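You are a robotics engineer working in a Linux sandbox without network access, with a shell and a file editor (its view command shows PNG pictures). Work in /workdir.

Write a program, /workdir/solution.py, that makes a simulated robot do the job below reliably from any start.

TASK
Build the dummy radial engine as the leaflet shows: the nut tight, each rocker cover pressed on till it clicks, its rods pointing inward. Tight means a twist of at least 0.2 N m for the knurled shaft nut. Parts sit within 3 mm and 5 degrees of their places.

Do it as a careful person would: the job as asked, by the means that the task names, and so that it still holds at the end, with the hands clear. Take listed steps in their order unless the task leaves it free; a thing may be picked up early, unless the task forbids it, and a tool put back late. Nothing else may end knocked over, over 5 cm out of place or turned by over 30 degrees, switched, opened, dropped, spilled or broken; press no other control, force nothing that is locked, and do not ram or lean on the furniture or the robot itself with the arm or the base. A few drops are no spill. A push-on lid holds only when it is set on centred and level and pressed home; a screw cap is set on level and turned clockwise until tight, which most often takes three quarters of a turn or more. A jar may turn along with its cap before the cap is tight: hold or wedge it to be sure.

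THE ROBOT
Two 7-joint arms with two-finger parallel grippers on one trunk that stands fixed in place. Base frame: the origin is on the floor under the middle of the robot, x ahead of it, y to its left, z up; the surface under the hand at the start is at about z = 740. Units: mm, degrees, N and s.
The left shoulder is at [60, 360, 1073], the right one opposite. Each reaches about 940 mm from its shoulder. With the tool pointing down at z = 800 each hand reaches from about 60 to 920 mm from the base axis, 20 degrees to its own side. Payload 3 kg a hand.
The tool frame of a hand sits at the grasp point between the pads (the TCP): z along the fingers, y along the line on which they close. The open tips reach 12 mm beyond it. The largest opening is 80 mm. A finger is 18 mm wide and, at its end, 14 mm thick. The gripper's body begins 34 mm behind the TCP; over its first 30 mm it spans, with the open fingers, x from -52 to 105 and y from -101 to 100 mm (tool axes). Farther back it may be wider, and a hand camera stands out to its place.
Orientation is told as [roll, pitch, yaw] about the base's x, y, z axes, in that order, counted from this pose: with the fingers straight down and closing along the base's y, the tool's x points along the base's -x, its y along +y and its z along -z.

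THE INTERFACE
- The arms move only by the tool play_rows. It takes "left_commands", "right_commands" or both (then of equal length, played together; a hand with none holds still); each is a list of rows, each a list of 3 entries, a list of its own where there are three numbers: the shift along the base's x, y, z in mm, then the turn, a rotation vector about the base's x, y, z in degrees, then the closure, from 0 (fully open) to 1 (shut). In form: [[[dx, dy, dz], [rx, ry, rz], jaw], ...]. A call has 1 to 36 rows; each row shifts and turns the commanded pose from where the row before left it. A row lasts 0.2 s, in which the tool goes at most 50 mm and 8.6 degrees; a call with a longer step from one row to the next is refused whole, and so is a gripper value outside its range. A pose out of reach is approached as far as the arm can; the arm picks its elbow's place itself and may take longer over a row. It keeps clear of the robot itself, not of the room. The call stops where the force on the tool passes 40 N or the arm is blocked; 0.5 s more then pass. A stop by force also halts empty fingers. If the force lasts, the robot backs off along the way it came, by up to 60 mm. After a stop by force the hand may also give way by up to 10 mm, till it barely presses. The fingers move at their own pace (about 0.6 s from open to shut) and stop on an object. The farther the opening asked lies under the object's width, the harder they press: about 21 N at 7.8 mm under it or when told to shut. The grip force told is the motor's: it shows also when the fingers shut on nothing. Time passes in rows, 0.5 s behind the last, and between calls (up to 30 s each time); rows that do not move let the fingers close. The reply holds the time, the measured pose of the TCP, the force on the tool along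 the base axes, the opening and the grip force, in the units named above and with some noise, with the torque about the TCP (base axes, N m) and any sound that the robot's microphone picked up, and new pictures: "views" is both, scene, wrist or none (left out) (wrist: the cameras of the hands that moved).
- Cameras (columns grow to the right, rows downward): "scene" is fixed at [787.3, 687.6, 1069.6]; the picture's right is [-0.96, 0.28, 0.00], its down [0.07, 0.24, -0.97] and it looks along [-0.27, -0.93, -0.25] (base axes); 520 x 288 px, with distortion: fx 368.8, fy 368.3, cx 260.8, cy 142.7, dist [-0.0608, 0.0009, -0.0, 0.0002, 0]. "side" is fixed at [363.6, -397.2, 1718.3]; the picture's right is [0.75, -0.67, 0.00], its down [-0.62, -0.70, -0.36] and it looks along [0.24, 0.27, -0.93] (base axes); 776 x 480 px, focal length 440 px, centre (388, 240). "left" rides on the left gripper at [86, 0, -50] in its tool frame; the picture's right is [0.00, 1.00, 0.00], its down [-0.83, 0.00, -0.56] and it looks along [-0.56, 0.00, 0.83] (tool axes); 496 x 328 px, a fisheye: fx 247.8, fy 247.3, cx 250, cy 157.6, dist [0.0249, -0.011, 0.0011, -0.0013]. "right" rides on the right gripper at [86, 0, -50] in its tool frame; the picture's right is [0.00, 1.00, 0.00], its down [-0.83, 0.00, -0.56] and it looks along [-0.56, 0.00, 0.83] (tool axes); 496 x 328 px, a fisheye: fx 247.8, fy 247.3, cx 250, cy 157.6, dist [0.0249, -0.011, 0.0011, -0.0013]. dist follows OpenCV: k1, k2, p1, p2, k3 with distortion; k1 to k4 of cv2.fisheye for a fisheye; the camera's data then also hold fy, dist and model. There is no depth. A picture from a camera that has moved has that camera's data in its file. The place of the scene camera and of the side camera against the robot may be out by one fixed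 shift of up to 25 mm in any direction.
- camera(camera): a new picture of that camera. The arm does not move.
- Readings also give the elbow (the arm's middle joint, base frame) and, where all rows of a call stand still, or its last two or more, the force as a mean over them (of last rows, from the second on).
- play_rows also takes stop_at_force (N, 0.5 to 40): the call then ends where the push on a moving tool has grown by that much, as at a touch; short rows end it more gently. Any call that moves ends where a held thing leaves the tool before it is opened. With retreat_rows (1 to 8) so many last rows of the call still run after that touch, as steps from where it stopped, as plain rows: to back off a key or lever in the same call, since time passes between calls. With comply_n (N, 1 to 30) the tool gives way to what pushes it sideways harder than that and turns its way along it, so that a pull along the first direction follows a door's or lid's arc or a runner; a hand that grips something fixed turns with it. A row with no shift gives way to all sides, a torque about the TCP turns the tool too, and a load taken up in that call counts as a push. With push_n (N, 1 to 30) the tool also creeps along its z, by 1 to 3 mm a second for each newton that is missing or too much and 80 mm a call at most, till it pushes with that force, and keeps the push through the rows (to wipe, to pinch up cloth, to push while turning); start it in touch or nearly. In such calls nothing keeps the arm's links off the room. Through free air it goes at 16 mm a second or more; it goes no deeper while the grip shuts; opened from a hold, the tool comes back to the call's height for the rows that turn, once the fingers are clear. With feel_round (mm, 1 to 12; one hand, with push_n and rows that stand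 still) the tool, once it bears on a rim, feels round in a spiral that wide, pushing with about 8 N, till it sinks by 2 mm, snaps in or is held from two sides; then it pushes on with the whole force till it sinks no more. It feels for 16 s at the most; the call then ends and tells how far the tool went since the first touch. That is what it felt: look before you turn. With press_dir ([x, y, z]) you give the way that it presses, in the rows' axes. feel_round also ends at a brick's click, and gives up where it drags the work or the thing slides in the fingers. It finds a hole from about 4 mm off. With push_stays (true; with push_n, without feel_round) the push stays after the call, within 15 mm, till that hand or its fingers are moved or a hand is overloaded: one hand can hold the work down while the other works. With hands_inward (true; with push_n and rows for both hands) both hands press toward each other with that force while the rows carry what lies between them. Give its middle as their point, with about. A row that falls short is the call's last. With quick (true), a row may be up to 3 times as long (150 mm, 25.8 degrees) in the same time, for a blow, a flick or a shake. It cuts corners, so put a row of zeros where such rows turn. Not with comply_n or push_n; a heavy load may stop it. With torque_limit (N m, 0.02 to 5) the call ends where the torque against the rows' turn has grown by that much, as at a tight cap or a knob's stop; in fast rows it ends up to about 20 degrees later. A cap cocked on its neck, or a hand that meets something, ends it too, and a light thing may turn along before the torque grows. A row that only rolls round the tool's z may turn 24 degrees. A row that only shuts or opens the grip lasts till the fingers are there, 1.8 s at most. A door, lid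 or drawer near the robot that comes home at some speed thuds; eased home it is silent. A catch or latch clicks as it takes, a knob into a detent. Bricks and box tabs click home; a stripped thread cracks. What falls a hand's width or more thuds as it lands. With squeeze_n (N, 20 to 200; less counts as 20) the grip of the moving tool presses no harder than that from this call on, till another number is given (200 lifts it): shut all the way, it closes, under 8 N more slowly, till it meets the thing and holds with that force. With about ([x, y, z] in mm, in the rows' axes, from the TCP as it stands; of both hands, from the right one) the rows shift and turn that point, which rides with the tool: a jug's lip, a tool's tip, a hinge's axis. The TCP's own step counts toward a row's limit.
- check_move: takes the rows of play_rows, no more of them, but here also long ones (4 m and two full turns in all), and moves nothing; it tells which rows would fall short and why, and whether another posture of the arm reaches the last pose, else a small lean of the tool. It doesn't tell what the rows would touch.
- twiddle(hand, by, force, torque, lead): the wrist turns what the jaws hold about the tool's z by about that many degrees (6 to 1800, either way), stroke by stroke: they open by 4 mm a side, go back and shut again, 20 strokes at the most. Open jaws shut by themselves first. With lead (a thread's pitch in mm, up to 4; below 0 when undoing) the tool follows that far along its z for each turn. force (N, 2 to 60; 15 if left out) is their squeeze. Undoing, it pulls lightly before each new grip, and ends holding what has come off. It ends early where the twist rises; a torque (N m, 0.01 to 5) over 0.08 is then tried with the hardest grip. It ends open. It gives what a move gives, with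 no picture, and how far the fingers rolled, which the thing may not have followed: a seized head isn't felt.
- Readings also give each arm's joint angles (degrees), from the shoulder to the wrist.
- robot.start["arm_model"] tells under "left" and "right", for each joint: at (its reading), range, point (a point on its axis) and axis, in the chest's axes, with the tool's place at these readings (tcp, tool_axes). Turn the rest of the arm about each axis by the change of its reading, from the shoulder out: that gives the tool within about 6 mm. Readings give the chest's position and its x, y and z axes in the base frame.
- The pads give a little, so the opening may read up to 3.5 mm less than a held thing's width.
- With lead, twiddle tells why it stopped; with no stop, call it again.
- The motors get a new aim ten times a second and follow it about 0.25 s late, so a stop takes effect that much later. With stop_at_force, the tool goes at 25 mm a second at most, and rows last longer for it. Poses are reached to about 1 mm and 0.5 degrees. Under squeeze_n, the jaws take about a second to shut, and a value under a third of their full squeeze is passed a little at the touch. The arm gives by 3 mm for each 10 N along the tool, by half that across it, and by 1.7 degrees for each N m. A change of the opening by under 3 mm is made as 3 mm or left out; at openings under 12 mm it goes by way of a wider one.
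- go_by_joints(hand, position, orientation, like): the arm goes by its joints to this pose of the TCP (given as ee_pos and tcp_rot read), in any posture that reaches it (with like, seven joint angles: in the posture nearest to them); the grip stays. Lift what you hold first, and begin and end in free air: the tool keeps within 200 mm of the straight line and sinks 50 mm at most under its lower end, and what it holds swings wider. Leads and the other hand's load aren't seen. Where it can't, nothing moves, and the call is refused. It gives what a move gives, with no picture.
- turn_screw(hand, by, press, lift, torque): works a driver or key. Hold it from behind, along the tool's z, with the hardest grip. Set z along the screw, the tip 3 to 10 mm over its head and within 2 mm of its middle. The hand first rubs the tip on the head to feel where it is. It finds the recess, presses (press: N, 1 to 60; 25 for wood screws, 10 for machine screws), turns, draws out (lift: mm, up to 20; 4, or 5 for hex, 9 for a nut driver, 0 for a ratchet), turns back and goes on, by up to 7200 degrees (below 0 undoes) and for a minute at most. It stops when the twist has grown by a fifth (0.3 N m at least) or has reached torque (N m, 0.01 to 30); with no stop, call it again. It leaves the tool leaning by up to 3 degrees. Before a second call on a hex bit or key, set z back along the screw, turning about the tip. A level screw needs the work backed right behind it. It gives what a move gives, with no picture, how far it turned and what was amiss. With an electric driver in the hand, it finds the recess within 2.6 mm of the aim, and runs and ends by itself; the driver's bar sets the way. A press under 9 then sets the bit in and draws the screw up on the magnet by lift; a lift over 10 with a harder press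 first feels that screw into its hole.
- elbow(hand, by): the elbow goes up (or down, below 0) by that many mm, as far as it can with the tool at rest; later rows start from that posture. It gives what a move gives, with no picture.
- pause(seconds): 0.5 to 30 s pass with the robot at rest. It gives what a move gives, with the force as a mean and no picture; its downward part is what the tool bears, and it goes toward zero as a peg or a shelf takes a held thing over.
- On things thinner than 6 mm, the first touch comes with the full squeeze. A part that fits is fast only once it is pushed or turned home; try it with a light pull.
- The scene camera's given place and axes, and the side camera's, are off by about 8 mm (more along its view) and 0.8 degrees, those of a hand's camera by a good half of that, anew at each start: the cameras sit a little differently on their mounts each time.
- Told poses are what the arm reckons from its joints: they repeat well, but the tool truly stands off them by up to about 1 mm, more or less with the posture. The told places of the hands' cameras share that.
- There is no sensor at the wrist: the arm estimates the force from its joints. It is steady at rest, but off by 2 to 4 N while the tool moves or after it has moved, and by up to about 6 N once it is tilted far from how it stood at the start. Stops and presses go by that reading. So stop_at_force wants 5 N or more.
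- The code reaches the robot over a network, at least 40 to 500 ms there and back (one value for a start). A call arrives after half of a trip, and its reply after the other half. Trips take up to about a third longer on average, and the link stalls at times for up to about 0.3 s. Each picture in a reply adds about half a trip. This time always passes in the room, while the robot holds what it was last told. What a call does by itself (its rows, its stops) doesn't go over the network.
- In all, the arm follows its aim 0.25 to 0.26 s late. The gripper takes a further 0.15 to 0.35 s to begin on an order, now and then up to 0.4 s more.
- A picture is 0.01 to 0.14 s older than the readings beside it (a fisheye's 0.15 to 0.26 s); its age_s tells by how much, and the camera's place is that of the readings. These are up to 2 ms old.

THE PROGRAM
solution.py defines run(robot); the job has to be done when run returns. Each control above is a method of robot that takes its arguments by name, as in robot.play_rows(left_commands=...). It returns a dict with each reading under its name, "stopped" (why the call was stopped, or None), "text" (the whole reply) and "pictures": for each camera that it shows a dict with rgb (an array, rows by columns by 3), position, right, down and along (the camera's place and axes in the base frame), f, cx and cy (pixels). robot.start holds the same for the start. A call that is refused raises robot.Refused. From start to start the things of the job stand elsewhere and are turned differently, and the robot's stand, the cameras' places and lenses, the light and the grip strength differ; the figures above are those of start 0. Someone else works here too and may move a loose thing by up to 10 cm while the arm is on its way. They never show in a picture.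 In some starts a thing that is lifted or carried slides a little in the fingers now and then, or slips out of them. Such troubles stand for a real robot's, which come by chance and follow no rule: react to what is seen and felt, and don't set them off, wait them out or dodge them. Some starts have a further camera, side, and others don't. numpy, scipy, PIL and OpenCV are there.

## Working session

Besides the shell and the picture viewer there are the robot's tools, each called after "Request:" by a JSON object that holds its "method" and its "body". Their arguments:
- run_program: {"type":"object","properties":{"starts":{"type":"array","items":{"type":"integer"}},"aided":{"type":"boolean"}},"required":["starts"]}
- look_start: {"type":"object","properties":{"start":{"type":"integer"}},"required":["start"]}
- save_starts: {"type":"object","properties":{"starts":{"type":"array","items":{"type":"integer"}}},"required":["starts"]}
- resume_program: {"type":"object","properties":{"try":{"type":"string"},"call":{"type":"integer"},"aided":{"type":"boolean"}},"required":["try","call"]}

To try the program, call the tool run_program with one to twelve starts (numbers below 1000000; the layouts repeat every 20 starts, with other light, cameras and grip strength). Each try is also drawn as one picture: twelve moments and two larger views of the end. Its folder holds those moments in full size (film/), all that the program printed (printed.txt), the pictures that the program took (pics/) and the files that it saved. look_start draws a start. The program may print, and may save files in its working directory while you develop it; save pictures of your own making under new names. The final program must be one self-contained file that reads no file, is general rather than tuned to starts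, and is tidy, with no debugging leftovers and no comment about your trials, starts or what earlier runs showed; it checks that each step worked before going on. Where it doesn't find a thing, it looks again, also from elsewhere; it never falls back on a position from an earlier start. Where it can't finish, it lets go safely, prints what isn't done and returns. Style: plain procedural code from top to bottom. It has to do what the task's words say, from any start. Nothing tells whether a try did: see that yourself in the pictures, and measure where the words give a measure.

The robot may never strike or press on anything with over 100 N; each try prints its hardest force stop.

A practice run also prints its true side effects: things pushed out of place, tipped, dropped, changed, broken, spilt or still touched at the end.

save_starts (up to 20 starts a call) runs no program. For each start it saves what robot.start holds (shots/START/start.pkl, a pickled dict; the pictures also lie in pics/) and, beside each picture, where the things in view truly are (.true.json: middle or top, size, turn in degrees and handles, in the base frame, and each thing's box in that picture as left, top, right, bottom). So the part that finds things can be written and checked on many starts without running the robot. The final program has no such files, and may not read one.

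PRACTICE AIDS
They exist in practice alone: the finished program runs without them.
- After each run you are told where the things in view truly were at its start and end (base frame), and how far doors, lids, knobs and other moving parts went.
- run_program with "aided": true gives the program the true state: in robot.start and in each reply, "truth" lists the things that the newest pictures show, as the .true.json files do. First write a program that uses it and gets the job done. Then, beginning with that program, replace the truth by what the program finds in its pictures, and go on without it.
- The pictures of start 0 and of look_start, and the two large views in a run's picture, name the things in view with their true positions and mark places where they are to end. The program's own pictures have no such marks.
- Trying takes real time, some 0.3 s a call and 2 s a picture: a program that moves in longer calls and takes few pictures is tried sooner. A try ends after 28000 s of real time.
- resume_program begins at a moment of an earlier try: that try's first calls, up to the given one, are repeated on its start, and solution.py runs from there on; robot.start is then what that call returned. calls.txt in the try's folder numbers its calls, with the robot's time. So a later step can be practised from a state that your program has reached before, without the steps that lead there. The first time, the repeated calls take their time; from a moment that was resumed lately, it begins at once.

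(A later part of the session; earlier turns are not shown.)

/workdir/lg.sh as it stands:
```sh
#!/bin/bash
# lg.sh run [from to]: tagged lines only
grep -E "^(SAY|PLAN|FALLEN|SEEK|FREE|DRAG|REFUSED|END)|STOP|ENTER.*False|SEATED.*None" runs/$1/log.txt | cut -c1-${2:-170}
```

```bash
cd /workdir; ./lg.sh 038_start173 | head -150; ls runs/038_start173
```

```text
SAY Looking again: the plate is not where it was
PLAN cylinder right hold 0 cost 0 w 28/42 tilt 0 from [357.54 -44.3  740.  ] 10 seat 1
PLAN cylinder right hold 0 cost 0 w 28/42 tilt 0 from [358.92  54.55 740.  ] 8 seat 2
PLAN cylinder right hold 0 cost 0 w 28/42 tilt 0 from [453.3  68.4 740. ] -1 seat 3
PLAN cylinder right hold 0 cost 0 w 28/42 tilt 0 from [370.47 307.54 740.  ] 10 seat -3
PLAN cylinder right hold 0 cost 0 w 28/42 tilt 0 from [442.31 196.22 740.  ] -4 seat -2
PLAN cylinder right hold 0 cost 0 w 28/42 tilt 0 from [458.26 137.96 740.  ] -2 seat -1
PLAN cylinder left hold [ -0. -20. -10.] cost 13 w 29/43 tilt 0 from [541.43  60.14 740.  ] -13 RELAY
FREE [430.    58.   756.95] [  0. -20. -45.] tilt 0 fall 0
PLAN cylinder left hold [  0.   0. 130.] cost 9 w 29/43 tilt 0 from [448.92  37.28 740.  ] -48 RELAY
FREE [430.   58.  754.6] [0. 0. 0.] tilt 0 fall 0
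PLAN cylinder left hold [0. 0. 0.] cost 9 w 32/46 tilt 0 from [404.02  56.92 740.  ] -178 RELAY
FREE [430.   58.  754.6] [0. 0. 0.] tilt 0 fall 0
PLAN cylinder left hold [0. 0. 0.] cost 9 w 32/46 tilt 0 from [416.02  57.66 740.  ] -178 RELAY
FREE [430.   58.  754.6] [0. 0. 0.] tilt 0 fall 0
PLAN cylinder left hold [0. 0. 0.] cost 9 w 32/46 tilt 0 from [416.02  57.66 740.  ] -178 RELAY
FREE [430.   58.  754.6] [0. 0. 0.] tilt 0 fall 0
PLAN cylinder left hold [0. 0. 0.] cost 9 w 32/46 tilt 0 from [416.02  57.66 740.  ] -178 RELAY
FREE [430.   58.  754.6] [0. 0. 0.] tilt 0 fall 0
PLAN cylinder left hold [0. 0. 0.] cost 9 w 32/46 tilt 0 from [416.02  57.66 740.  ] -178 RELAY
FREE [430.   58.  754.6] [0. 0. 0.] tilt 0 fall 0
PLAN cylinder left hold [0. 0. 0.] cost 9 w 32/46 tilt 0 from [416.02  57.66 740.  ] -178 RELAY
FREE [430.   58.  754.6] [0. 0. 0.] tilt 0 fall 0
PLAN cylinder left hold [0. 0. 0.] cost 9 w 32/46 tilt 0 from [416.02  57.66 740.  ] -178 RELAY
FREE [430.   58.  754.6] [0. 0. 0.] tilt 0 fall 0
PLAN cylinder left hold [0. 0. 0.] cost 9 w 32/46 tilt 0 from [416.02  57.66 740.  ] -178 RELAY
FREE [430.   58.  754.6] [0. 0. 0.] tilt 0 fall 0
PLAN cylinder left hold [0. 0. 0.] cost 9 w 32/46 tilt 0 from [416.02  57.66 740.  ] -178 RELAY
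FREE [430.   58.  754.6] [0. 0. 0.] tilt 0 fall 0
PLAN cylinder left hold [0. 0. 0.] cost 9 w 32/46 tilt 0 from [416.02  57.66 740.  ] -178 RELAY
FREE [430.   58.  754.6] [0. 0. 0.] tilt 0 fall 0
PLAN cylinder left hold [0. 0. 0.] cost 9 w 32/46 tilt 0 from [416.02  57.66 740.  ] -178 RELAY
FREE [430.   58.  754.6] [0. 0. 0.] tilt 0 fall 0
PLAN cylinder left hold [0. 0. 0.] cost 9 w 32/46 tilt 0 from [416.02  57.66 740.  ] -178 RELAY
FREE [430.   58.  754.6] [0. 0. 0.] tilt 0 fall 0
PLAN cylinder left hold [0. 0. 0.] cost 9 w 32/46 tilt 0 from [416.02  57.66 740.  ] -178 RELAY
FREE [430.   58.  754.6] [0. 0. 0.] tilt 0 fall 0
PLAN cylinder left hold [0. 0. 0.] cost 9 w 32/46 tilt 0 from [416.02  57.66 740.  ] -178 RELAY
FREE [430.   58.  754.6] [0. 0. 0.] tilt 0 fall 0
PLAN cylinder left hold [0. 0. 0.] cost 9 w 32/46 tilt 0 from [416.02  57.66 740.  ] -178 RELAY
FREE [430.   58.  754.6] [0. 0. 0.] tilt 0 fall 0
PLAN cylinder left hold [0. 0. 0.] cost 9 w 32/46 tilt 0 from [416.02  57.66 740.  ] -178 RELAY
FREE [430.   58.  754.6] [0. 0. 0.] tilt 0 fall 0
PLAN cylinder left hold [0. 0. 0.] cost 9 w 32/46 tilt 0 from [416.02  57.66 740.  ] -178 RELAY
FREE [430.   58.  754.6] [0. 0. 0.] tilt 0 fall 0
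PLAN cylinder left hold [0. 0. 0.] cost 9 w 32/46 tilt 0 from [416.02  57.66 740.  ] -178 RELAY
FREE [430.   58.  754.6] [0. 0. 0.] tilt 0 fall 0
SAY Looking again: a cylinder would not go on
PLAN cylinder right hold 5 cost 6 w 28/42 tilt 0 from [414.71  57.04 740.  ] -178 seat 0
FREE [430.    58.   758.86] [ 0. 32.  0.] tilt 1 fall 0
PLAN cylinder left hold [ 0.  0. -0.] cost 8 w 28/42 tilt 0 from [447.75  58.56 740.  ] 0 RELAY
FREE [430.   58.  754.6] [0. 0. 0.] tilt 0 fall 0
PLAN cylinder left hold [ 0.  0. -0.] cost 8 w 28/42 tilt 0 from [456.  58. 740.] 0 RELAY
FREE [430.   58.  754.6] [0. 0. 0.] tilt 0 fall 0
PLAN cylinder left hold [ 0.  0. -0.] cost 8 w 28/42 tilt 0 from [456.  58. 740.] 0 RELAY
FREE [430.   58.  754.6] [0. 0. 0.] tilt 0 fall 0
PLAN cylinder left hold [ 0.  0. -0.] cost 8 w 28/42 tilt 0 from [456.  58. 740.] 0 RELAY
FREE [430.   58.  754.6] [0. 0. 0.] tilt 0 fall 0
PLAN cylinder left hold [ 0.  0. -0.] cost 8 w 28/42 tilt 0 from [456.  58. 740.] 0 RELAY
FREE [430.   58.  754.6] [0. 0. 0.] tilt 0 fall 0
PLAN cylinder left hold [ 0.  0. -0.] cost 8 w 28/42 tilt 0 from [456.  58. 740.] 0 RELAY
FREE [430.   58.  754.6] [0. 0. 0.] tilt 0 fall 0
PLAN cylinder left hold [ 0.  0. -0.] cost 8 w 28/42 tilt 0 from [456.  58. 740.] 0 RELAY
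FREE [430.   58.  754.6] [0. 0. 0.] tilt 0 fall 0
PLAN cylinder left hold [ 0.  0. -0.] cost 8 w 28/42 tilt 0 from [456.  58. 740.] 0 RELAY
FREE [430.   58.  754.6] [0. 0. 0.] tilt 0 fall 0
PLAN cylinder left hold [ 0.  0. -0.] cost 8 w 28/42 tilt 0 from [456.  58. 740.] 0 RELAY
FREE [430.   58.  754.6] [0. 0. 0.] tilt 0 fall 0
PLAN cylinder left hold [ 0.  0. -0.] cost 8 w 28/42 tilt 0 from [456.  58. 740.] 0 RELAY
FREE [430.   58.  754.6] [0. 0. 0.] tilt 0 fall 0
PLAN cylinder left hold [ 0.  0. -0.] cost 8 w 28/42 tilt 0 from [456.  58. 740.] 0 RELAY
FREE [430.   58.  754.6] [0. 0. 0.] tilt 0 fall 0
PLAN cylinder left hold [ 0.  0. -0.] cost 8 w 28/42 tilt 0 from [456.  58. 740.] 0 RELAY
FREE [430.   58.  754.6] [0. 0. 0.] tilt 0 fall 0
PLAN cylinder left hold [ 0.  0. -0.] cost 8 w 28/42 tilt 0 from [456.  58. 740.] 0 RELAY
FREE [430.   58.  754.6] [0. 0. 0.] tilt 0 fall 0
PLAN cylinder left hold [ 0.  0. -0.] cost 8 w 28/42 tilt 0 from [456.  58. 740.] 0 RELAY
FREE [430.   58.  754.6] [0. 0. 0.] tilt 0 fall 0
PLAN cylinder left hold [ 0.  0. -0.] cost 8 w 28/42 tilt 0 from [456.  58. 740.] 0 RELAY
FREE [430.   58.  754.6] [0. 0. 0.] tilt 0 fall 0
PLAN cylinder left hold [ 0.  0. -0.] cost 8 w 28/42 tilt 0 from [456.  58. 740.] 0 RELAY
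FREE [430.   58.  754.6] [0. 0. 0.] tilt 0 fall 0
PLAN cylinder left hold [ 0.  0. -0.] cost 8 w 28/42 tilt 0 from [456.  58. 740.] 0 RELAY
FREE [430.   58.  754.6] [0. 0. 0.] tilt 0 fall 0
PLAN cylinder left hold [ 0.  0. -0.] cost 8 w 28/42 tilt 0 from [456.  58. 740.] 0 RELAY
FREE [430.   58.  754.6] [0. 0. 0.] tilt 0 fall 0
PLAN cylinder left hold [ 0.  0. -0.] cost 8 w 28/42 tilt 0 from [456.  58. 740.] 0 RELAY
FREE [430.   58.  754.6] [0. 0. 0.] tilt 0 fall 0
PLAN cylinder left hold [ 0.  0. -0.] cost 8 w 28/42 tilt 0 from [456.  58. 740.] 0 RELAY
FREE [430.   58.  754.6] [0. 0. 0.] tilt 0 fall 0
PLAN cylinder left hold [ 0.  0. -0.] cost 8 w 28/42 tilt 0 from [456.  58. 740.] 0 RELAY
FREE [430.   58.  754.6] [0. 0. 0.] tilt 0 fall 0
PLAN cylinder left hold [ 0.  0. -0.] cost 8 w 28/42 tilt 0 from [456.  58. 740.] 0 RELAY
FREE [430.   58.  754.6] [0. 0. 0.] tilt 0 fall 0
PLAN cylinder left hold [ 0.  0. -0.] cost 8 w 28/42 tilt 0 from [456.  58. 740.] 0 RELAY
FREE [430.   58.  754.6] [0. 0. 0.] tilt 0 fall 0
PLAN cylinder left hold [ 0.  0. -0.] cost 8 w 28/42 tilt 0 from [456.  58. 740.] 0 RELAY
FREE [430.   58.  754.6] [0. 0. 0.] tilt 0 fall 0
PLAN cylinder left hold [ 0.  0. -0.] cost 8 w 28/42 tilt 0 from [456.  58. 740.] 0 RELAY
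FREE [430.   58.  754.6] [0. 0. 0.] tilt 0 fall 0
SAY Looking again: a cylinder would not go on
PLAN cylinder right hold 5 cost 6 w 28/42 tilt 0 from [455.51  57.69 740.  ] 0 seat 0
FREE [430.    58.   758.11] [ 0. 34.  0.] tilt 1 fall 0
PLAN cylinder left hold [0. 0. 0.] cost 8 w 28/42 tilt 0 from [447.04  58.8  740.  ] 0 RELAY
FREE [430.   58.  754.6] [0. 0. 0.] tilt 0 fall 0
PLAN cylinder left hold [0. 0. 0.] cost 8 w 28/42 tilt 0 from [456.    58.12 740.  ] 0 RELAY
FREE [430.   58.  754.6] [0. 0. 0.] tilt 0 fall 0
PLAN cylinder left hold [0. 0. 0.] cost 8 w 28/42 tilt 0 from [456.    58.12 740.  ] 0 RELAY
FREE [430.   58.  754.6] [0. 0. 0.] tilt 0 fall 0
PLAN cylinder left hold [0. 0. 0.] cost 8 w 28/42 tilt 0 from [456.    58.12 740.  ] 0 RELAY
FREE [430.   58.  754.6] [0. 0. 0.] tilt 0 fall 0
PLAN cylinder left hold [0. 0. 0.] cost 8 w 28/42 tilt 0 from [456.    58.12 740.  ] 0 RELAY
FREE [430.   58.  754.6] [0. 0. 0.] tilt 0 fall 0
PLAN cylinder left hold [0. 0. 0.] cost 8 w 28/42 tilt 0 from [456.    58.12 740.  ] 0 RELAY
FREE [430.   58.  754.6] [0. 0. 0.] tilt 0 fall 0
PLAN cylinder left hold [0. 0. 0.] cost 8 w 28/42 tilt 0 from [456.    58.12 740.  ] 0 RELAY
FREE [430.   58.  754.6] [0. 0. 0.] tilt 0 fall 0
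PLAN cylinder left hold [0. 0. 0.] cost 8 w 28/42 tilt 0 from [456.    58.12 740.  ] 0 RELAY
FREE [430.   58.  754.6] [0. 0. 0.] tilt 0 fall 0
PLAN cylinder left hold [0. 0. 0.] cost 8 w 28/42 tilt 0 from [456.    58.12 740.  ] 0 RELAY
FREE [430.   58.  754.6] [0. 0. 0.] tilt 0 fall 0
PLAN cylinder left hold [0. 0. 0.] cost 8 w 28/42 tilt 0 from [456.    58.12 740.  ] 0 RELAY
FREE [430.   58.  754.6] [0. 0. 0.] tilt 0 fall 0
PLAN cylinder left hold [0. 0. 0.] cost 8 w 28/42 tilt 0 from [456.    58.12 740.  ] 0 RELAY
FREE [430.   58.  754.6] [0. 0. 0.] tilt 0 fall 0
PLAN cylinder left hold [0. 0. 0.] cost 8 w 28/42 tilt 0 from [456.    58.12 740.  ] 0 RELAY
FREE [430.   58.  754.6] [0. 0. 0.] tilt 0 fall 0
PLAN cylinder left hold [0. 0. 0.] cost 8 w 28/42 tilt 0 from [456.    58.12 740.  ] 0 RELAY
FREE [430.   58.  754.6] [0. 0. 0.] tilt 0 fall 0
PLAN cylinder left hold [0. 0. 0.] cost 8 w 28/42 tilt 0 from [456.    58.12 740.  ] 0 RELAY
FREE [430.   58.  754.6] [0. 0. 0.] tilt 0 fall 0
PLAN cylinder left hold [0. 0. 0.] cost 8 w 28/42 tilt 0 from [456.    58.12 740.  ] 0 RELAY
FREE [430.   58.  754.6] [0. 0. 0.] tilt 0 fall 0
PLAN cylinder left hold [0. 0. 0.] cost 8 w 28/42 tilt 0 from [456.    58.12 740.  ] 0 RELAY
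FREE [430.   58.  754.6] [0. 0. 0.] tilt 0 fall 0
PLAN cylinder left hold [0. 0. 0.] cost 8 w 28/42 tilt 0 from [456.    58.12 740.  ] 0 RELAY
FREE [430.   58.  754.6] [0. 0. 0.] tilt 0 fall 0
PLAN cylinder left hold [0. 0. 0.] cost 8 w 28/42 tilt 0 from [456.    58.12 740.  ] 0 RELAY
FREE [430.   58.  754.6] [0. 0. 0.] tilt 0 fall 0
PLAN cylinder left hold [0. 0. 0.] cost 8 w 28/42 tilt 0 from [456.    58.12 740.  ] 0 RELAY
FREE [430.   58.  754.6] [0. 0. 0.] tilt 0 fall 0
PLAN cylinder left hold [0. 0. 0.] cost 8 w 28/42 tilt 0 from [456.    58.12 740.  ] 0 RELAY
FREE [430.   58.  754.6] [0. 0. 0.] tilt 0 fall 0
PLAN cylinder left hold [0. 0. 0.] cost 8 w 28/42 tilt 0 from [456.    58.12 740.  ] 0 RELAY
FREE [430.   58.  754.6] [0. 0. 0.] tilt 0 fall 0
PLAN cylinder left hold [0. 0. 0.] cost 8 w 28/42 tilt 0 from [456.    58.12 740.  ] 0 RELAY
FREE [430.   58.  754.6] [0. 0. 0.] tilt 0 fall 0
PLAN cylinder left hold [0. 0. 0.] cost 8 w 28/42 tilt 0 from [456.    58.12 740.  ] 0 RELAY
FREE [430.   58.  754.6] [0. 0. 0.] tilt 0 fall 0
PLAN cylinder left hold [0. 0. 0.] cost 8 w 28/42 tilt 0 from [456.    58.12 740.  ] 0 RELAY
calls.txt
film
film.png
log.txt
pics
printed.txt
solution.py
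tape.pkl
```

```bash
cd /workdir; cat src/e.py
```

```text
# Handling the parts

def pick(job, plan):
    """Closes the fingers on the part. Returns False, with its new place noted, where it no longer lies as planned."""
    arm, item, way, part = plan.arm, plan.item, plan.way, plan.item.part
    standing, goal = tilt_of(plan.start) < 0.1, plan.start @ way.grasp
    travel(job, arm, goal)
    arm.jaw = 1 - way.opening / 80
    job.failed_grasps.append(goal)
    place, quality = fit_lying(look(arm, raised(goal, 75)), part, plan.start,
                               (10, 10, 0, 0, 0, 180) if standing else (3, 3, 0, 0, 0, 4))
    if quality < part.sure - 0.2 * (not standing):
        raise Mishap(f"a {part.name} is not where it was")
    item.place, goal = place, place @ way.grasp
    if abs(between(plan.start, place)[5]) > 8 or clearance(job, obstacles(job, item), goal, way.opening) < 1:
        return False
    job.loose.remove(item)
    if not (move(arm, raised(goal, 45)) and move(arm, goal, pace=4, stop_at_force=10)):
        raise Mishap(f"the hand met something on its way to a {part.name}")
    set_opening(arm, 0)
    if not (8 if part is COVER or plan.seat is None else way.width - 4.5) < arm.opening < way.width + 4:
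        set_opening(arm, way.opening)
        raise Mishap(f"the fingers did not close well on a {part.name}")
    job.failed_grasps.pop()
    arm.load = Record(part=part, way=way, held=inv(way.grasp), opening=arm.opening)
    return True


def let_go(arm):
    opening, arm.load = arm.load.way.opening, None
    set_opening(arm, opening)


def lay_down(job, arm):
    """Puts the load on a free place of the mat, as nearly upright as its hold allows."""
    part, held, goal = arm.load.part, arm.load.held, free_place(job, arm)
    travel(job, arm, goal)
    move(arm, at_height(goal, arm.aim[2, 3]), raised(goal, min(20, arm.aim[2, 3] - goal[2, 3])))
    move(arm, goal, pace=4, stop_at_force=8)
    let_go(arm)
    place = goal @ held
    if tilt_of(place) < 8:
        job.loose.append(Record(part=part, place=pose(*place[:2, 3], TABLE, yaw_of(place))))
    elif not seek(job, part, np.r_[apply(place, part.middle)[:2], TABLE + 12]):
        raise Mishap(f"a {part.name} is not where it was tipped")


def see_load(arm, view):
    """Measures how the part lies in the fingers, and leaves it out of later fits in the view."""
    load, part = arm.load, arm.load.part
    start = view.tool @ load.held
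    axes = [1, 0, 2, 4, 3, 5] if abs(load.held[0, 0]) < 0.7 else range(6)
    place, quality = fit(view, part, start, *np.take([(2.5, 1.5, 1, 0, 0, 0), (1, 1, 0.5, 0.3, 0.5, 0.5)], axes, 1))
    slid, better = fit(view, part, start, *np.take([(5, 2, 8, 0, 18, 0), (1.5, 1, 4, 1, 6, 1)], axes, 1))
    if better > quality + 0.08 or (apart(start, place) > 2.5 and better > quality - 0.03):
        place, quality = slid, better
    load.held = inv(view.tool) @ place
    if quality < part.sure - 0.1:
        raise Mishap(f"the {part.name} does not lie well in the fingers")
    blank_out(view, apply(place, part.cloud), view.free)


def enter(arm, part, goal):
    """Lowers the part onto its pegs, stud, boss or shaft, circling a little if it rests on them."""
    deep, turns, clicks = raised(goal, part.entry - 7), np.radians(np.arange(0, 361, 30)), arm.clicks
    move(arm, at_height(goal, arm.aim[2, 3]), raised(goal, min(part.entry + 28, arm.aim[2, 3] - goal[2, 3])), pace=25)
    move(arm, deep, pace=3, stop_at_force=20)
    if arm.tool[2, 3] - goal[2, 3] > part.entry + 12:
        raise Mishap(f"something is in the way of the {part.name}")
    for radius in (1.2, 2.2, None):
        if arm.clicks > clicks or arm.tool[2, 3] - goal[2, 3] < (2.2 if part.keyed else part.entry - 2):
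            return True
        if radius and arm.tool[2, 3] - goal[2, 3] < part.entry + 2.5:
            sway = radius * np.c_[np.cos(turns), np.sin(turns), np.sin(2 * turns) * part.keyed]
            move(arm, *[pose(x, y) @ deep @ pose(yaw=yaw) for x, y, yaw in sway], deep, pace=2.5)
    return False


def insert(job, arm, seat):
    """Brings the load to its seat and lets go of it there. Returns the seat's pose, or None if it won't go on."""
    load, part, clicks = arm.load, arm.load.part, arm.clicks
    travel(job, arm, job.plate @ seat @ inv(load.held))
    hover = raised(job.plate @ seat @ inv(load.held), part.entry + 18)
    hover = at_height(hover, max(hover[2, 3], arm.aim[2, 3]))
    for _ in range(3):
        view = look(arm, hover)
        see_load(arm, view)
        place = see_seat(job, view, part, seat)
        goal = place @ inv(load.held)
        rest = release_pose(part, raised(goal, -1))
        room = clearance(job, obstacles(job), release_pose(part, goal), load.way.opening)
        if tilt_of(load.held @ load.way.grasp) > 12 or room < 0.5:
            break
        if enter(arm, part, goal):
            if part is COVER and arm.clicks <= clicks:
                move(arm, raised(goal, -22 / STIFFNESS), pace=3)
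                move(arm, raised(goal, -1))
            elif rest[2, 3] < arm.aim[2, 3] - 1:
                move(arm, rest, stop_at_force=10)
            let_go(arm)
            return place
        hover = raised(goal, part.entry + 25)
    return None


def press_cover(arm, place):
    """Presses the cover with the shut fingertips till it clicks."""
    clicks, yaw = arm.clicks, yaw_of(place) + 90 * round(between(place, arm.aim)[5] / 90)
    top = pose(*place[:2, 3], TABLE + COVER.seats[0][2, 3] + 24, yaw)
    arm.jaw = 1.0
    move(arm, at_height(top, arm.aim[2, 3]), settle=3)
    move(arm, raised(top, 10))
    move(arm, raised(top, -18 / STIFFNESS), pace=3)
    for _ in range(2):
        if arm.clicks == clicks and arm.push < 28:
            move(arm, raised(arm.aim, max(arm.push - 32, -15) / (1.5 * STIFFNESS)), pace=3)
    move(arm, raised(top, 30))


def drag(job, plan):
    """Draws a part that the fingers can't get round a little way toward the open."""
    arm, item = plan.arm, plan.item
    travel(job, arm, plan.start)
    arm.jaw = 1.0
    job.failed_grasps.append(plan.start)
    job.loose.remove(item)
    if move(arm, at_height(plan.start, arm.aim[2, 3]), settle=2) and move(arm, raised(plan.start, 25)):
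        move(arm, plan.start, pace=3, stop_at_force=6)
        level = max(arm.tool[2, 3] - 3.5, plan.start[2, 3] - 1)
        move(arm, at_height(plan.start, level), at_height(plan.end, level), pace=3)
    if not seek(job, item.part, centre_of(item) + between(plan.start, plan.end)[:3]):
        raise Mishap(f"a {item.part.name} is not where it was drawn to")


def plan_step(job, part):
    """What to move next: what has fallen over or on the engine, else a part of this kind, else what is in its way."""
    items = ([item for item in job.loose if on_engine(job, item) or tilt_of(item.place) > 8]
             or [item for item in job.loose if item.part is part])
    neighbours = [other for other in job.loose if other not in items
                  and any(np.linalg.norm(centre_of(other) - centre_of(item)) < 70 for item in items)]
    plan = (plan_mounting(job, part, items) or plan_fetching(job, items) or plan_fetching(job, neighbours)
            or plan_dragging(job, items))
    if not plan:
        for item in items:  # what seems to stand right beside it may be its own shadow
            job.clutter = job.clutter[np.linalg.norm(job.clutter[:, :2] - centre_of(item)[:2], axis=1) > 60]
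        raise Mishap(f"no {part.name} can be taken")
    return plan


def mount_one(job, part):
    """Takes one step toward one more part of this kind on the engine."""
    plan = plan_step(job, part)
    if plan.way is None:
        drag(job, plan)
        return
    if not pick(job, plan):
        return
    arm, clicks = plan.arm, plan.arm.clicks
    seat = None if plan.seat is None else insert(job, arm, plan.seat)
    if seat is None:
        lay_down(job, arm)
        return
    view = look(arm, raised(arm.tool, 45))
    seen = see_seated(view, part, seat)
    if seen is None:
        seen = see_seated(view, part, see_seat(job, view, part, plan.seat))
    if seen is not None:
        set_mounted(job, job.mounted + [(part, plan.seat)])
        if part is COVER and arm.clicks <= clicks:
            press_cover(arm, seen)
    elif not seek(job, part, apply(seat, part.core.mean(0))):
        raise Mishap(f"the {part.name} is not on its seat")


def unclicked(job):
    """How many of the mounted rocker covers have not been heard to click, or have popped off since."""
    return sum(part is COVER for part, _ in job.mounted) - sum(arm.clicks for arm in job.arms)


def press_all_covers(job):
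    """Presses one cover after the other once more, as long as a click is missing."""
    for seat in COVER.seats:
        ways = ways_to_seat(job, COVER, seat) if unclicked(job) > 0 else []
        if ways:
            _, arm, way, _ = cheapest(ways)
            view = look_past_load(job, arm, raised(job.plate @ seat @ way.grasp, 60))
            press_cover(arm, see_seat(job, view, COVER, seat))


def stroke(arm, middle, start, jaw, step, limit=np.inf):
    """Takes a new grip at the yaw start and turns clockwise, at the end in steps and only till the twist passes limit.

    Returns the twist after each step, and whether the fingers skidded over the knurl, which pries them apart.
    """
    way = [middle @ pose(yaw=yaw) for yaw in np.linspace(-70, start, 3)]
    arm.jaw = 0.45
    play(arm, still(arm, 1) + rows_through(arm, way[1:], 35, 23))
    arm.jaw = jaw
    play(arm, still(arm, 2) + rows_through(arm, way[1::-1], 35, 23))
    twists, openings = [], [arm.opening]
    for yaw in range(-70 - step, -111, -step):
        move(arm, middle @ pose(yaw=yaw))
        twists.append(arm.twist)
        openings.append(arm.opening)
        if len(twists) > 2 and np.mean(twists[-3:]) > limit:
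            break
    if min(openings) < 23.5:
        raise Mishap("the nut is not between the fingers")
    return twists, (openings - np.minimum.accumulate(openings)).max() > 0.25


def run_nut_down(arm, middle):
    """Turns the nut home and returns the twist that it took.

    Long, quick strokes with a grip too light to turn the engine go on till the fingers have skidded in three of them;
    short, slow ones with the hardest grip follow till two of them measure it tight.
    """
    set_opening(arm, 0)
    light = 1.0 if arm.grip < 30 else 1 - 22 / 80
    slack, skids, peaks = stroke(arm, middle, -70, 0.45, 4)[0], [], []
    while sum(skids) < 3:
        if len(skids) == 20:
            raise Mishap("the nut does not come tight")
        twists, skidded = stroke(arm, middle, 110, light, 8)
        skids.append(skidded)
        slack += [] if skidded else twists
    while sum(peak > TIGHT for peak in peaks) < 2 and len(peaks) < 6:
        twists = stroke(arm, middle, -70, 1.0, 2, np.mean(slack) + 2 * TIGHT)[0]
        peaks.append(np.convolve(twists, np.ones(3) / 3, "valid").max() - np.mean(slack))
    return max(peaks)


def tighten_nut(job):
    """Tightens the nut with the hand whose wrist has the most room to turn, and looks whether it has run down."""
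    grip, options = TABLE + SHAFT_TOP + 0.5, []
    for arm in job.arms:
        for yaw in range(-180, 180, 10):
            angles = posture(job, arm, pose(*job.plate[:2, 3], grip, yaw))
            if angles is not None:
                options.append((abs(angles[6] - arm.limits[:, 6].mean()) + 10 * arm.parked, arm, yaw))
    if not options:
        raise RuntimeError("the nut is out of reach")
    _, arm, yaw = cheapest(options)
    view = look_past_load(job, arm, pose(*job.plate[:2, 3], grip + 45, yaw))
    middle = pose(*see_seat(job, view, NUT, NUT.seats[0])[:2, 3], grip, yaw)
    if not (move(arm, raised(middle, 25)) and move(arm, middle, stop_at_force=10)):
        raise Mishap("the hand met something on its way to the nut")
    try:
        twist = run_nut_down(arm, middle)
    finally:
        set_opening(arm, 80)
    view, down = look(arm, raised(arm.aim, 45)), pose(z=NUT_DOWN)
    set_mounted(job, [(part, down if part is NUT else seat) for part, seat in job.mounted])
    job.plate = fit(view, job.engine, job.plate, (7, 7, 0, 0, 0, SLOT / 2))[0]  # it may have turned along
    seen = see_seated(view, NUT, see_seat(job, view, NUT, down))
    if seen is None or seen[2, 3] > TABLE + NUT_DOWN + 1:
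        raise Mishap("the nut has not run down")
    print(f"The nut took a twist of {twist:.2f} N m.")
    job.tight = twist >= TIGHT
```

```bash
cd /workdir; cat src/c.py src/f.py
```

```text
# Choosing how to take a part

LEANS = np.array([pose(pitch=pitch) for pitch in range(-70, 87, 2)])


def open_seats(job, part):
    return [seat for seat in part.seats if not any(other is part and apart(seat, at) < 10 for other, at in job.mounted)]


def missing(job, part):
    """How many parts of this kind are neither mounted nor known to lie anywhere."""
    return len(open_seats(job, part)) - sum(item.part is part for item in job.loose)


def next_part(job):
    return next((part for part in KIT if open_seats(job, part)), None)


def set_mounted(job, mounted):
    job.mounted, job.engine = mounted, joined([(PLATE, np.eye(4))] + mounted)


def on_engine(job, item):
    return np.hypot(*(centre_of(item) - job.plate[:3, 3])[:2]) < 105


def effort(job, arm, points, tool, way, least_room=3.5):
    """How awkward it is for this arm to stand at tool with its fingers open; infinite where it can't."""
    room, failed = clearance(job, points, tool, way.opening), sum(alike(tool, grasp, 8) for grasp in job.failed_grasps)
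    if room < least_room or failed > 1 or posture(job, arm, tool) is None:
        return np.inf
    return way.cost + max(12 - room, 0) + np.hypot(*(tool[:2, 3] - arm.pivots[0, :2])) / 150 + 20 * failed


def turned(part, place):
    """The poses that mean the same for this part."""
    return [place] if part.keyed else [place @ pose(yaw=yaw) for yaw in range(0, 360, 15)]


def release_pose(part, tool):
    """Over the shaft the palm stays above it, and the part slides the rest of the way by itself."""
    return tool if part.keyed else at_height(tool, max(tool[2, 3], TABLE + SHAFT_TOP + 4 - PALM))


def cheapest(options):
    """The first entry of the (cost, ...) tuples with the least finite cost, or None."""
    return min((option for option in options if option[0] < np.inf), key=lambda option: option[0], default=None)


def ways_to_seat(job, part, seat):
    """(cost, arm, hold, the part's pose on the plate) for each way to bring a part to this seat."""
    points = obstacles(job)
    ways = [cheapest((effort(job, arm, points, release_pose(part, job.plate @ at @ way.grasp), way, 1.5), arm, way, at)
                     for at in turned(part, seat)) for arm in job.arms for way in part.holds]
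    return [way for way in ways if way]


def way_to_take(job, arm, item, way):
    """(cost, the item's pose as the hand takes it), or None."""
    points = obstacles(job, item)
    return cheapest((effort(job, arm, points, at @ way.grasp, way), at) for at in turned(item.part, item.place))


def plan_mounting(job, part, items):
    """The best way to bring one of these items straight to an open seat, the most awkward seat first; or None."""
    items, takes = [item for item in items if item.part is part and tilt_of(item.place) < 8], {}
    seats = [ways_to_seat(job, part, seat) for seat in open_seats(job, part)]
    for ways in sorted(seats, key=lambda ways: -min([99] + [way[0] for way in ways])):
        plans = []
        for cost, arm, way, at in ways:
            for item in items:
                if (arm, item, way) not in takes:
                    takes[arm, item, way] = way_to_take(job, arm, item, way)
                take = takes[arm, item, way]
                if take:
                    plans.append((cost + take[0] + 2 * arm.parked,
                                  Record(arm=arm, item=item, way=way, start=take[1], seat=at)))
        if plans:
            return cheapest(plans)[1]
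    return None


def ways_to_release(part, held):
    """Costs and hand poses over the table for the leans at which it may let go; an upright part costs least."""
    up = LEANS[:, 2, :3].T
    hand, load = corners_of(hand_boxes(80)) @ up, (apply(held, part.cloud) @ up).min(0)
    height = np.max([0.5 - load, 1.5 - hand.min((0, 1)), 6 - hand[2:].min((0, 1))], axis=0)
    tilt = np.degrees(np.arccos(np.clip(held[:3, 2] @ up, -1, 1)))
    tools = LEANS.copy()
    tools[:, 2, 3] = TABLE + height
    return np.maximum(tilt - 20, 0) + 0.2 * tilt + 0.4 * (height + load), tools


def pinch(points):
    """Where the pads meet these points (hand's frame): the middle, the width, and how loosely (0 is best); or None."""
    outside = np.max([np.abs(points[:, 0]) - 5.5, -8.5 - points[:, 2], points[:, 2] - 3], axis=0)
    inner = points[outside < 0]
    if len(inner) < 6 or np.ptp(inner[:, 1]) < 10:
        return None
    low, high, faced = inner[:, 1].min(), inner[:, 1].max(), points[outside < 3.5, 1]
    one, other = inner[inner[:, 1] < low + 0.7, ::2], inner[inner[:, 1] > high - 0.7, ::2]
    skew = np.linalg.norm(np.max([one.min(0) - other.max(0), other.min(0) - one.max(0), [0, 0]], axis=0)) / (high - low)
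    taper = (np.ptp(points[outside < 6, 1]) - high + low) / 12
    return ((faced.min() + faced.max()) / 2, np.ptp(faced), skew + taper) if skew < 0.5 and taper < 0.7 else None


def other_holds(item):
    """The ways to take this item as it lies, with the fingers closing level, the best first."""
    part, own, ways = item.part, apply(item.place, item.part.cloud), []
    centre = apply(item.place, part.core.mean(0))
    lowest = max(apply(item.place, part.core)[:, 2].min() - 4, TABLE + 2)
    for pitch, aside, rise in lattice((-20, -10, 0, 20, 40), (-14, -6, 0, 6, 14), (0, 3.5, 7, 14)):
        lean = hold(aside, lowest + rise, 0, 0, pitch)
        for yaw in range(0, 360, 10):
            tool = pose(*centre[:2], 0, yaw) @ lean.grasp
            met = pinch(apply(inv(tool), own))
            if met:
                tool, width = tool @ pose(y=met[0]), met[1]
                slant = 45 - abs(np.degrees(np.arccos(tool[:3, 1] @ item.place[:3, 0] * 0.9999)) % 90 - 45)
                cost = lean.cost + abs(aside) / 3 + rise / 2 + 30 * met[2] + width / 5
                cost += part.keyed * max(slant - 5, 0) / 2
                if tilt_of(item.place) > 8:
                    cost += ways_to_release(part, inv(tool) @ item.place)[0].min()
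                grasp = inv(item.place) @ tool
                ways += [Record(grasp=grasp, width=width, opening=min(width + spare, 80), cost=cost + extra)
                         for spare, extra in ((SPARE_OPENING, 0), (7, 3)) if width < 76]
    return sorted(ways, key=lambda way: way.cost)


def plan_fetching(job, items):
    """The best way to take one of these items in any hold, so as to lay it down better; or None."""
    least, best = np.inf, None
    for item in items:
        points, own = obstacles(job, item), apply(item.place, item.part.cloud)
        for way in other_holds(item):
            tool = item.place @ way.grasp
            room = gap(own, tool, hand_boxes(way.opening)) if way.cost + 2 < least else 0
            for arm in job.arms if room > 1.8 else ():
                cost = effort(job, arm, points, tool, way, 2) + 6 * max(4.5 - room, 0)
                if cost < least:
                    least, best = cost, Record(arm=arm, item=item, way=way, start=item.place, seat=None)
    return best


def plan_dragging(job, items):
    """The best way to set the shut fingertips on one of these items and draw it toward the open; or None."""
    plans = []
    for item in items:
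        points, centre = obstacles(job, item), apply(item.place, item.part.core.mean(0))
        plumb = centre + np.outer(np.arange(0, 60, 0.5), (0, 0, 1))
        depths = [(apply(inv(item.place), plumb) @ faces[:, :3].T + faces[:, 3]).max(1) for faces in item.part.solids]
        top, centre = plumb[np.min(depths, axis=0) < 0.5, 2].max(), centre[:2]
        away = centre - job.plate[:2, 3]
        away = away if np.hypot(*away) < 160 else job.mat.mean(0) - centre
        shift = pose(*18 * away / np.hypot(*away))
        for pitch, roll in ((0, 0), (20, 0), (-20, 0), (0, 25), (0, -25)):
            way = Record(opening=0, cost=2 * bool(pitch or roll))
            for yaw in range(0, 360, 15):
                tool = pose(*centre, top - 5, yaw, pitch, roll) @ pose(-9 * np.sign(pitch), 14 * np.sign(roll), 12)
                if clearance(job, points, shift @ tool, 0) > 0.5:
                    plans += [(effort(job, arm, points, tool, way, 0.5),
                               Record(arm=arm, item=item, way=None, start=tool, end=shift @ tool)) for arm in job.arms]
    best = cheapest(plans)


def free_place(job, arm):
    """The hand's pose for laying its load down on the mat, best so that the part can then go to an open seat.

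    A part that will topple is let go far from the table's edge, with the fingers pointing away from that.
    """
    load, points = arm.load, obstacles(job)
    onward = [option for seat in open_seats(job, load.part) for option in ways_to_seat(job, load.part, seat)]
    costs, releases = ways_to_release(load.part, load.held)
    topples = tilt_of(releases[costs.argmin()] @ load.held) > 25
    spots = lattice(np.arange(job.mat[0, 0] + 50 + 100 * topples, job.mat[1, 0] - 49, 25),
                    np.arange(job.wall + 150 + 80 * topples, job.mat[1, 1] - 49, 25))
    room = np.array([np.linalg.norm(points[:, :2] - spot, axis=1).min() for spot in spots])
    spots = spots[np.argsort(0.1 * np.linalg.norm(spots - (480, 0), axis=1) - np.minimum(room, 110))][:25]
    for release in releases[np.argsort(costs)[::5]]:
        fallback = None
        for spot in spots:
            near = points[np.linalg.norm(points[:, :2] - spot, axis=1) < 70, :2]
            for yaw in (0, 45, -45, 90, -90, 135, -135, 180)[::-1 if topples else 1]:
                tool = pose(*spot, 0, yaw) @ release
                item = Record(part=load.part, place=tool @ load.held)
                shadow = apply(item.place, load.part.cloud[::5])[:, None, :2]
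                if (np.linalg.norm(shadow - near, axis=-1).min(initial=99) > 12
                        and effort(job, arm, points, tool, load.way) < np.inf):
                    if tilt_of(item.place) > 8 or any(way_to_take(job, who, item, way) for _, who, way, _ in onward):
                        return tool
                    fallback = tool if fallback is None else fallback
        if fallback is not None:
            return fallback
    raise RuntimeError(f"there is no room to lay the {load.part.name} down")
# The job

def get_bearings(job):
    """Finds the room and the engine, measures the cameras' places on it, and then finds the parts."""
    wide = [look_past_load(job, arm, pose(430, arm.side * 250, TABLE + 280, pitch=15)) for arm in job.arms]
    job.mat = find_mat(overhead(wide))
    job.wall = find_wall(overhead(wide), job.mat)
    views = survey_views(job)
    read_room(job, wide + views)
    locate_engine(job, views)
    for arm in job.arms:
        calibrate(job, arm)
    for view in wide + views:
        view.camera = view.told @ job.arms[HANDS.index(view.hand)].mount
    job.loose = find_parts(views, [part for part in KIT for _ in part.seats], job.plate)
    read_room(job, wide + views)
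    job.ready = True
    for part in KIT:
        hunt(job, part, views, [])


def look_over(job):
    """Finds the engine and the loose parts anew, with the hands emptied."""
    views = survey_views(job)
    locate_engine(job, views)
    doubtful = locate_parts(job, views)
    for arm in job.arms:
        if arm.load:
            lay_down(job, arm)
    if any(missing(job, part) for part in KIT):
        views += inspect_seats(job, next_part(job))
    for part in KIT:
        hunt(job, part, views, [centre_of(item) for item in doubtful if item.part is part])


def build(job):
    for part in KIT:
        for _ in range(3 * len(part.seats) + 5):
            if open_seats(job, part):
                mount_one(job, part)
        if open_seats(job, part):
            raise Mishap(f"a {part.name} would not go on")
        if part is NUT and not job.tight:
            tighten_nut(job)
    press_all_covers(job)


def work(job):
    """Builds on, with a fresh look after each mishap, till the job is done or several in a row bring no progress."""
    farthest = setbacks = 0
    while setbacks < MOST_SETBACKS:
        try:
            if job.ready:
                look_over(job)
            else:
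                get_bearings(job)
            build(job)
            return
        except Mishap as mishap:
            print("Looking again:", mishap)
            setbacks = 1 if len(job.mounted) > farthest else setbacks + 1
            farthest = max(farthest, len(job.mounted))
    raise RuntimeError("too much went wrong")


def set_down_here(job, arm):
    """Lowers the load straight down till it bears on something, and lets go of it."""
    above = arm.aim
    move(arm, at_height(above, TABLE + 14), pace=15, stop_at_force=8)
    let_go(arm)
    move(arm, above)


def withdraw(job):
    """Puts down what a hand still holds and takes both hands clear."""
    for arm in sorted(job.arms, key=lambda arm: arm.parked):
        for step in (lay_down, set_down_here, park):
            try:
                if arm.load or step is park:
                    step(job, arm)
            except (Mishap, RuntimeError, arm.robot.Refused) as trouble:
                print(f"While taking the {arm.hand} hand clear:", trouble)


def run(robot):
    job = Record(arms=[make_arm(robot, hand) for hand in HANDS], mat=None, plate=None, wall=-1000.0,
                 leaflet_foot=1000.0, leaflet=np.zeros((0, 3)), clutter=np.zeros((0, 3)), loose=[], failed_grasps=[],
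                 surveys=0, ready=False, tight=False)
    set_mounted(job, [])
    try:
        work(job)
    except (RuntimeError, robot.Refused) as trouble:
        print("Stopping:", trouble)
    withdraw(job)
    undone = [f"{len(open_seats(job, part))} x {part.name} not mounted" for part in KIT if open_seats(job, part)]
    if not job.tight:
        undone.append("the nut is not tight")
    if unclicked(job) > 0:
        undone.append(f"{unclicked(job)} x rocker cover not heard to click")
    print("Not done: " + "; ".join(undone) if undone else "The engine is built.")
```

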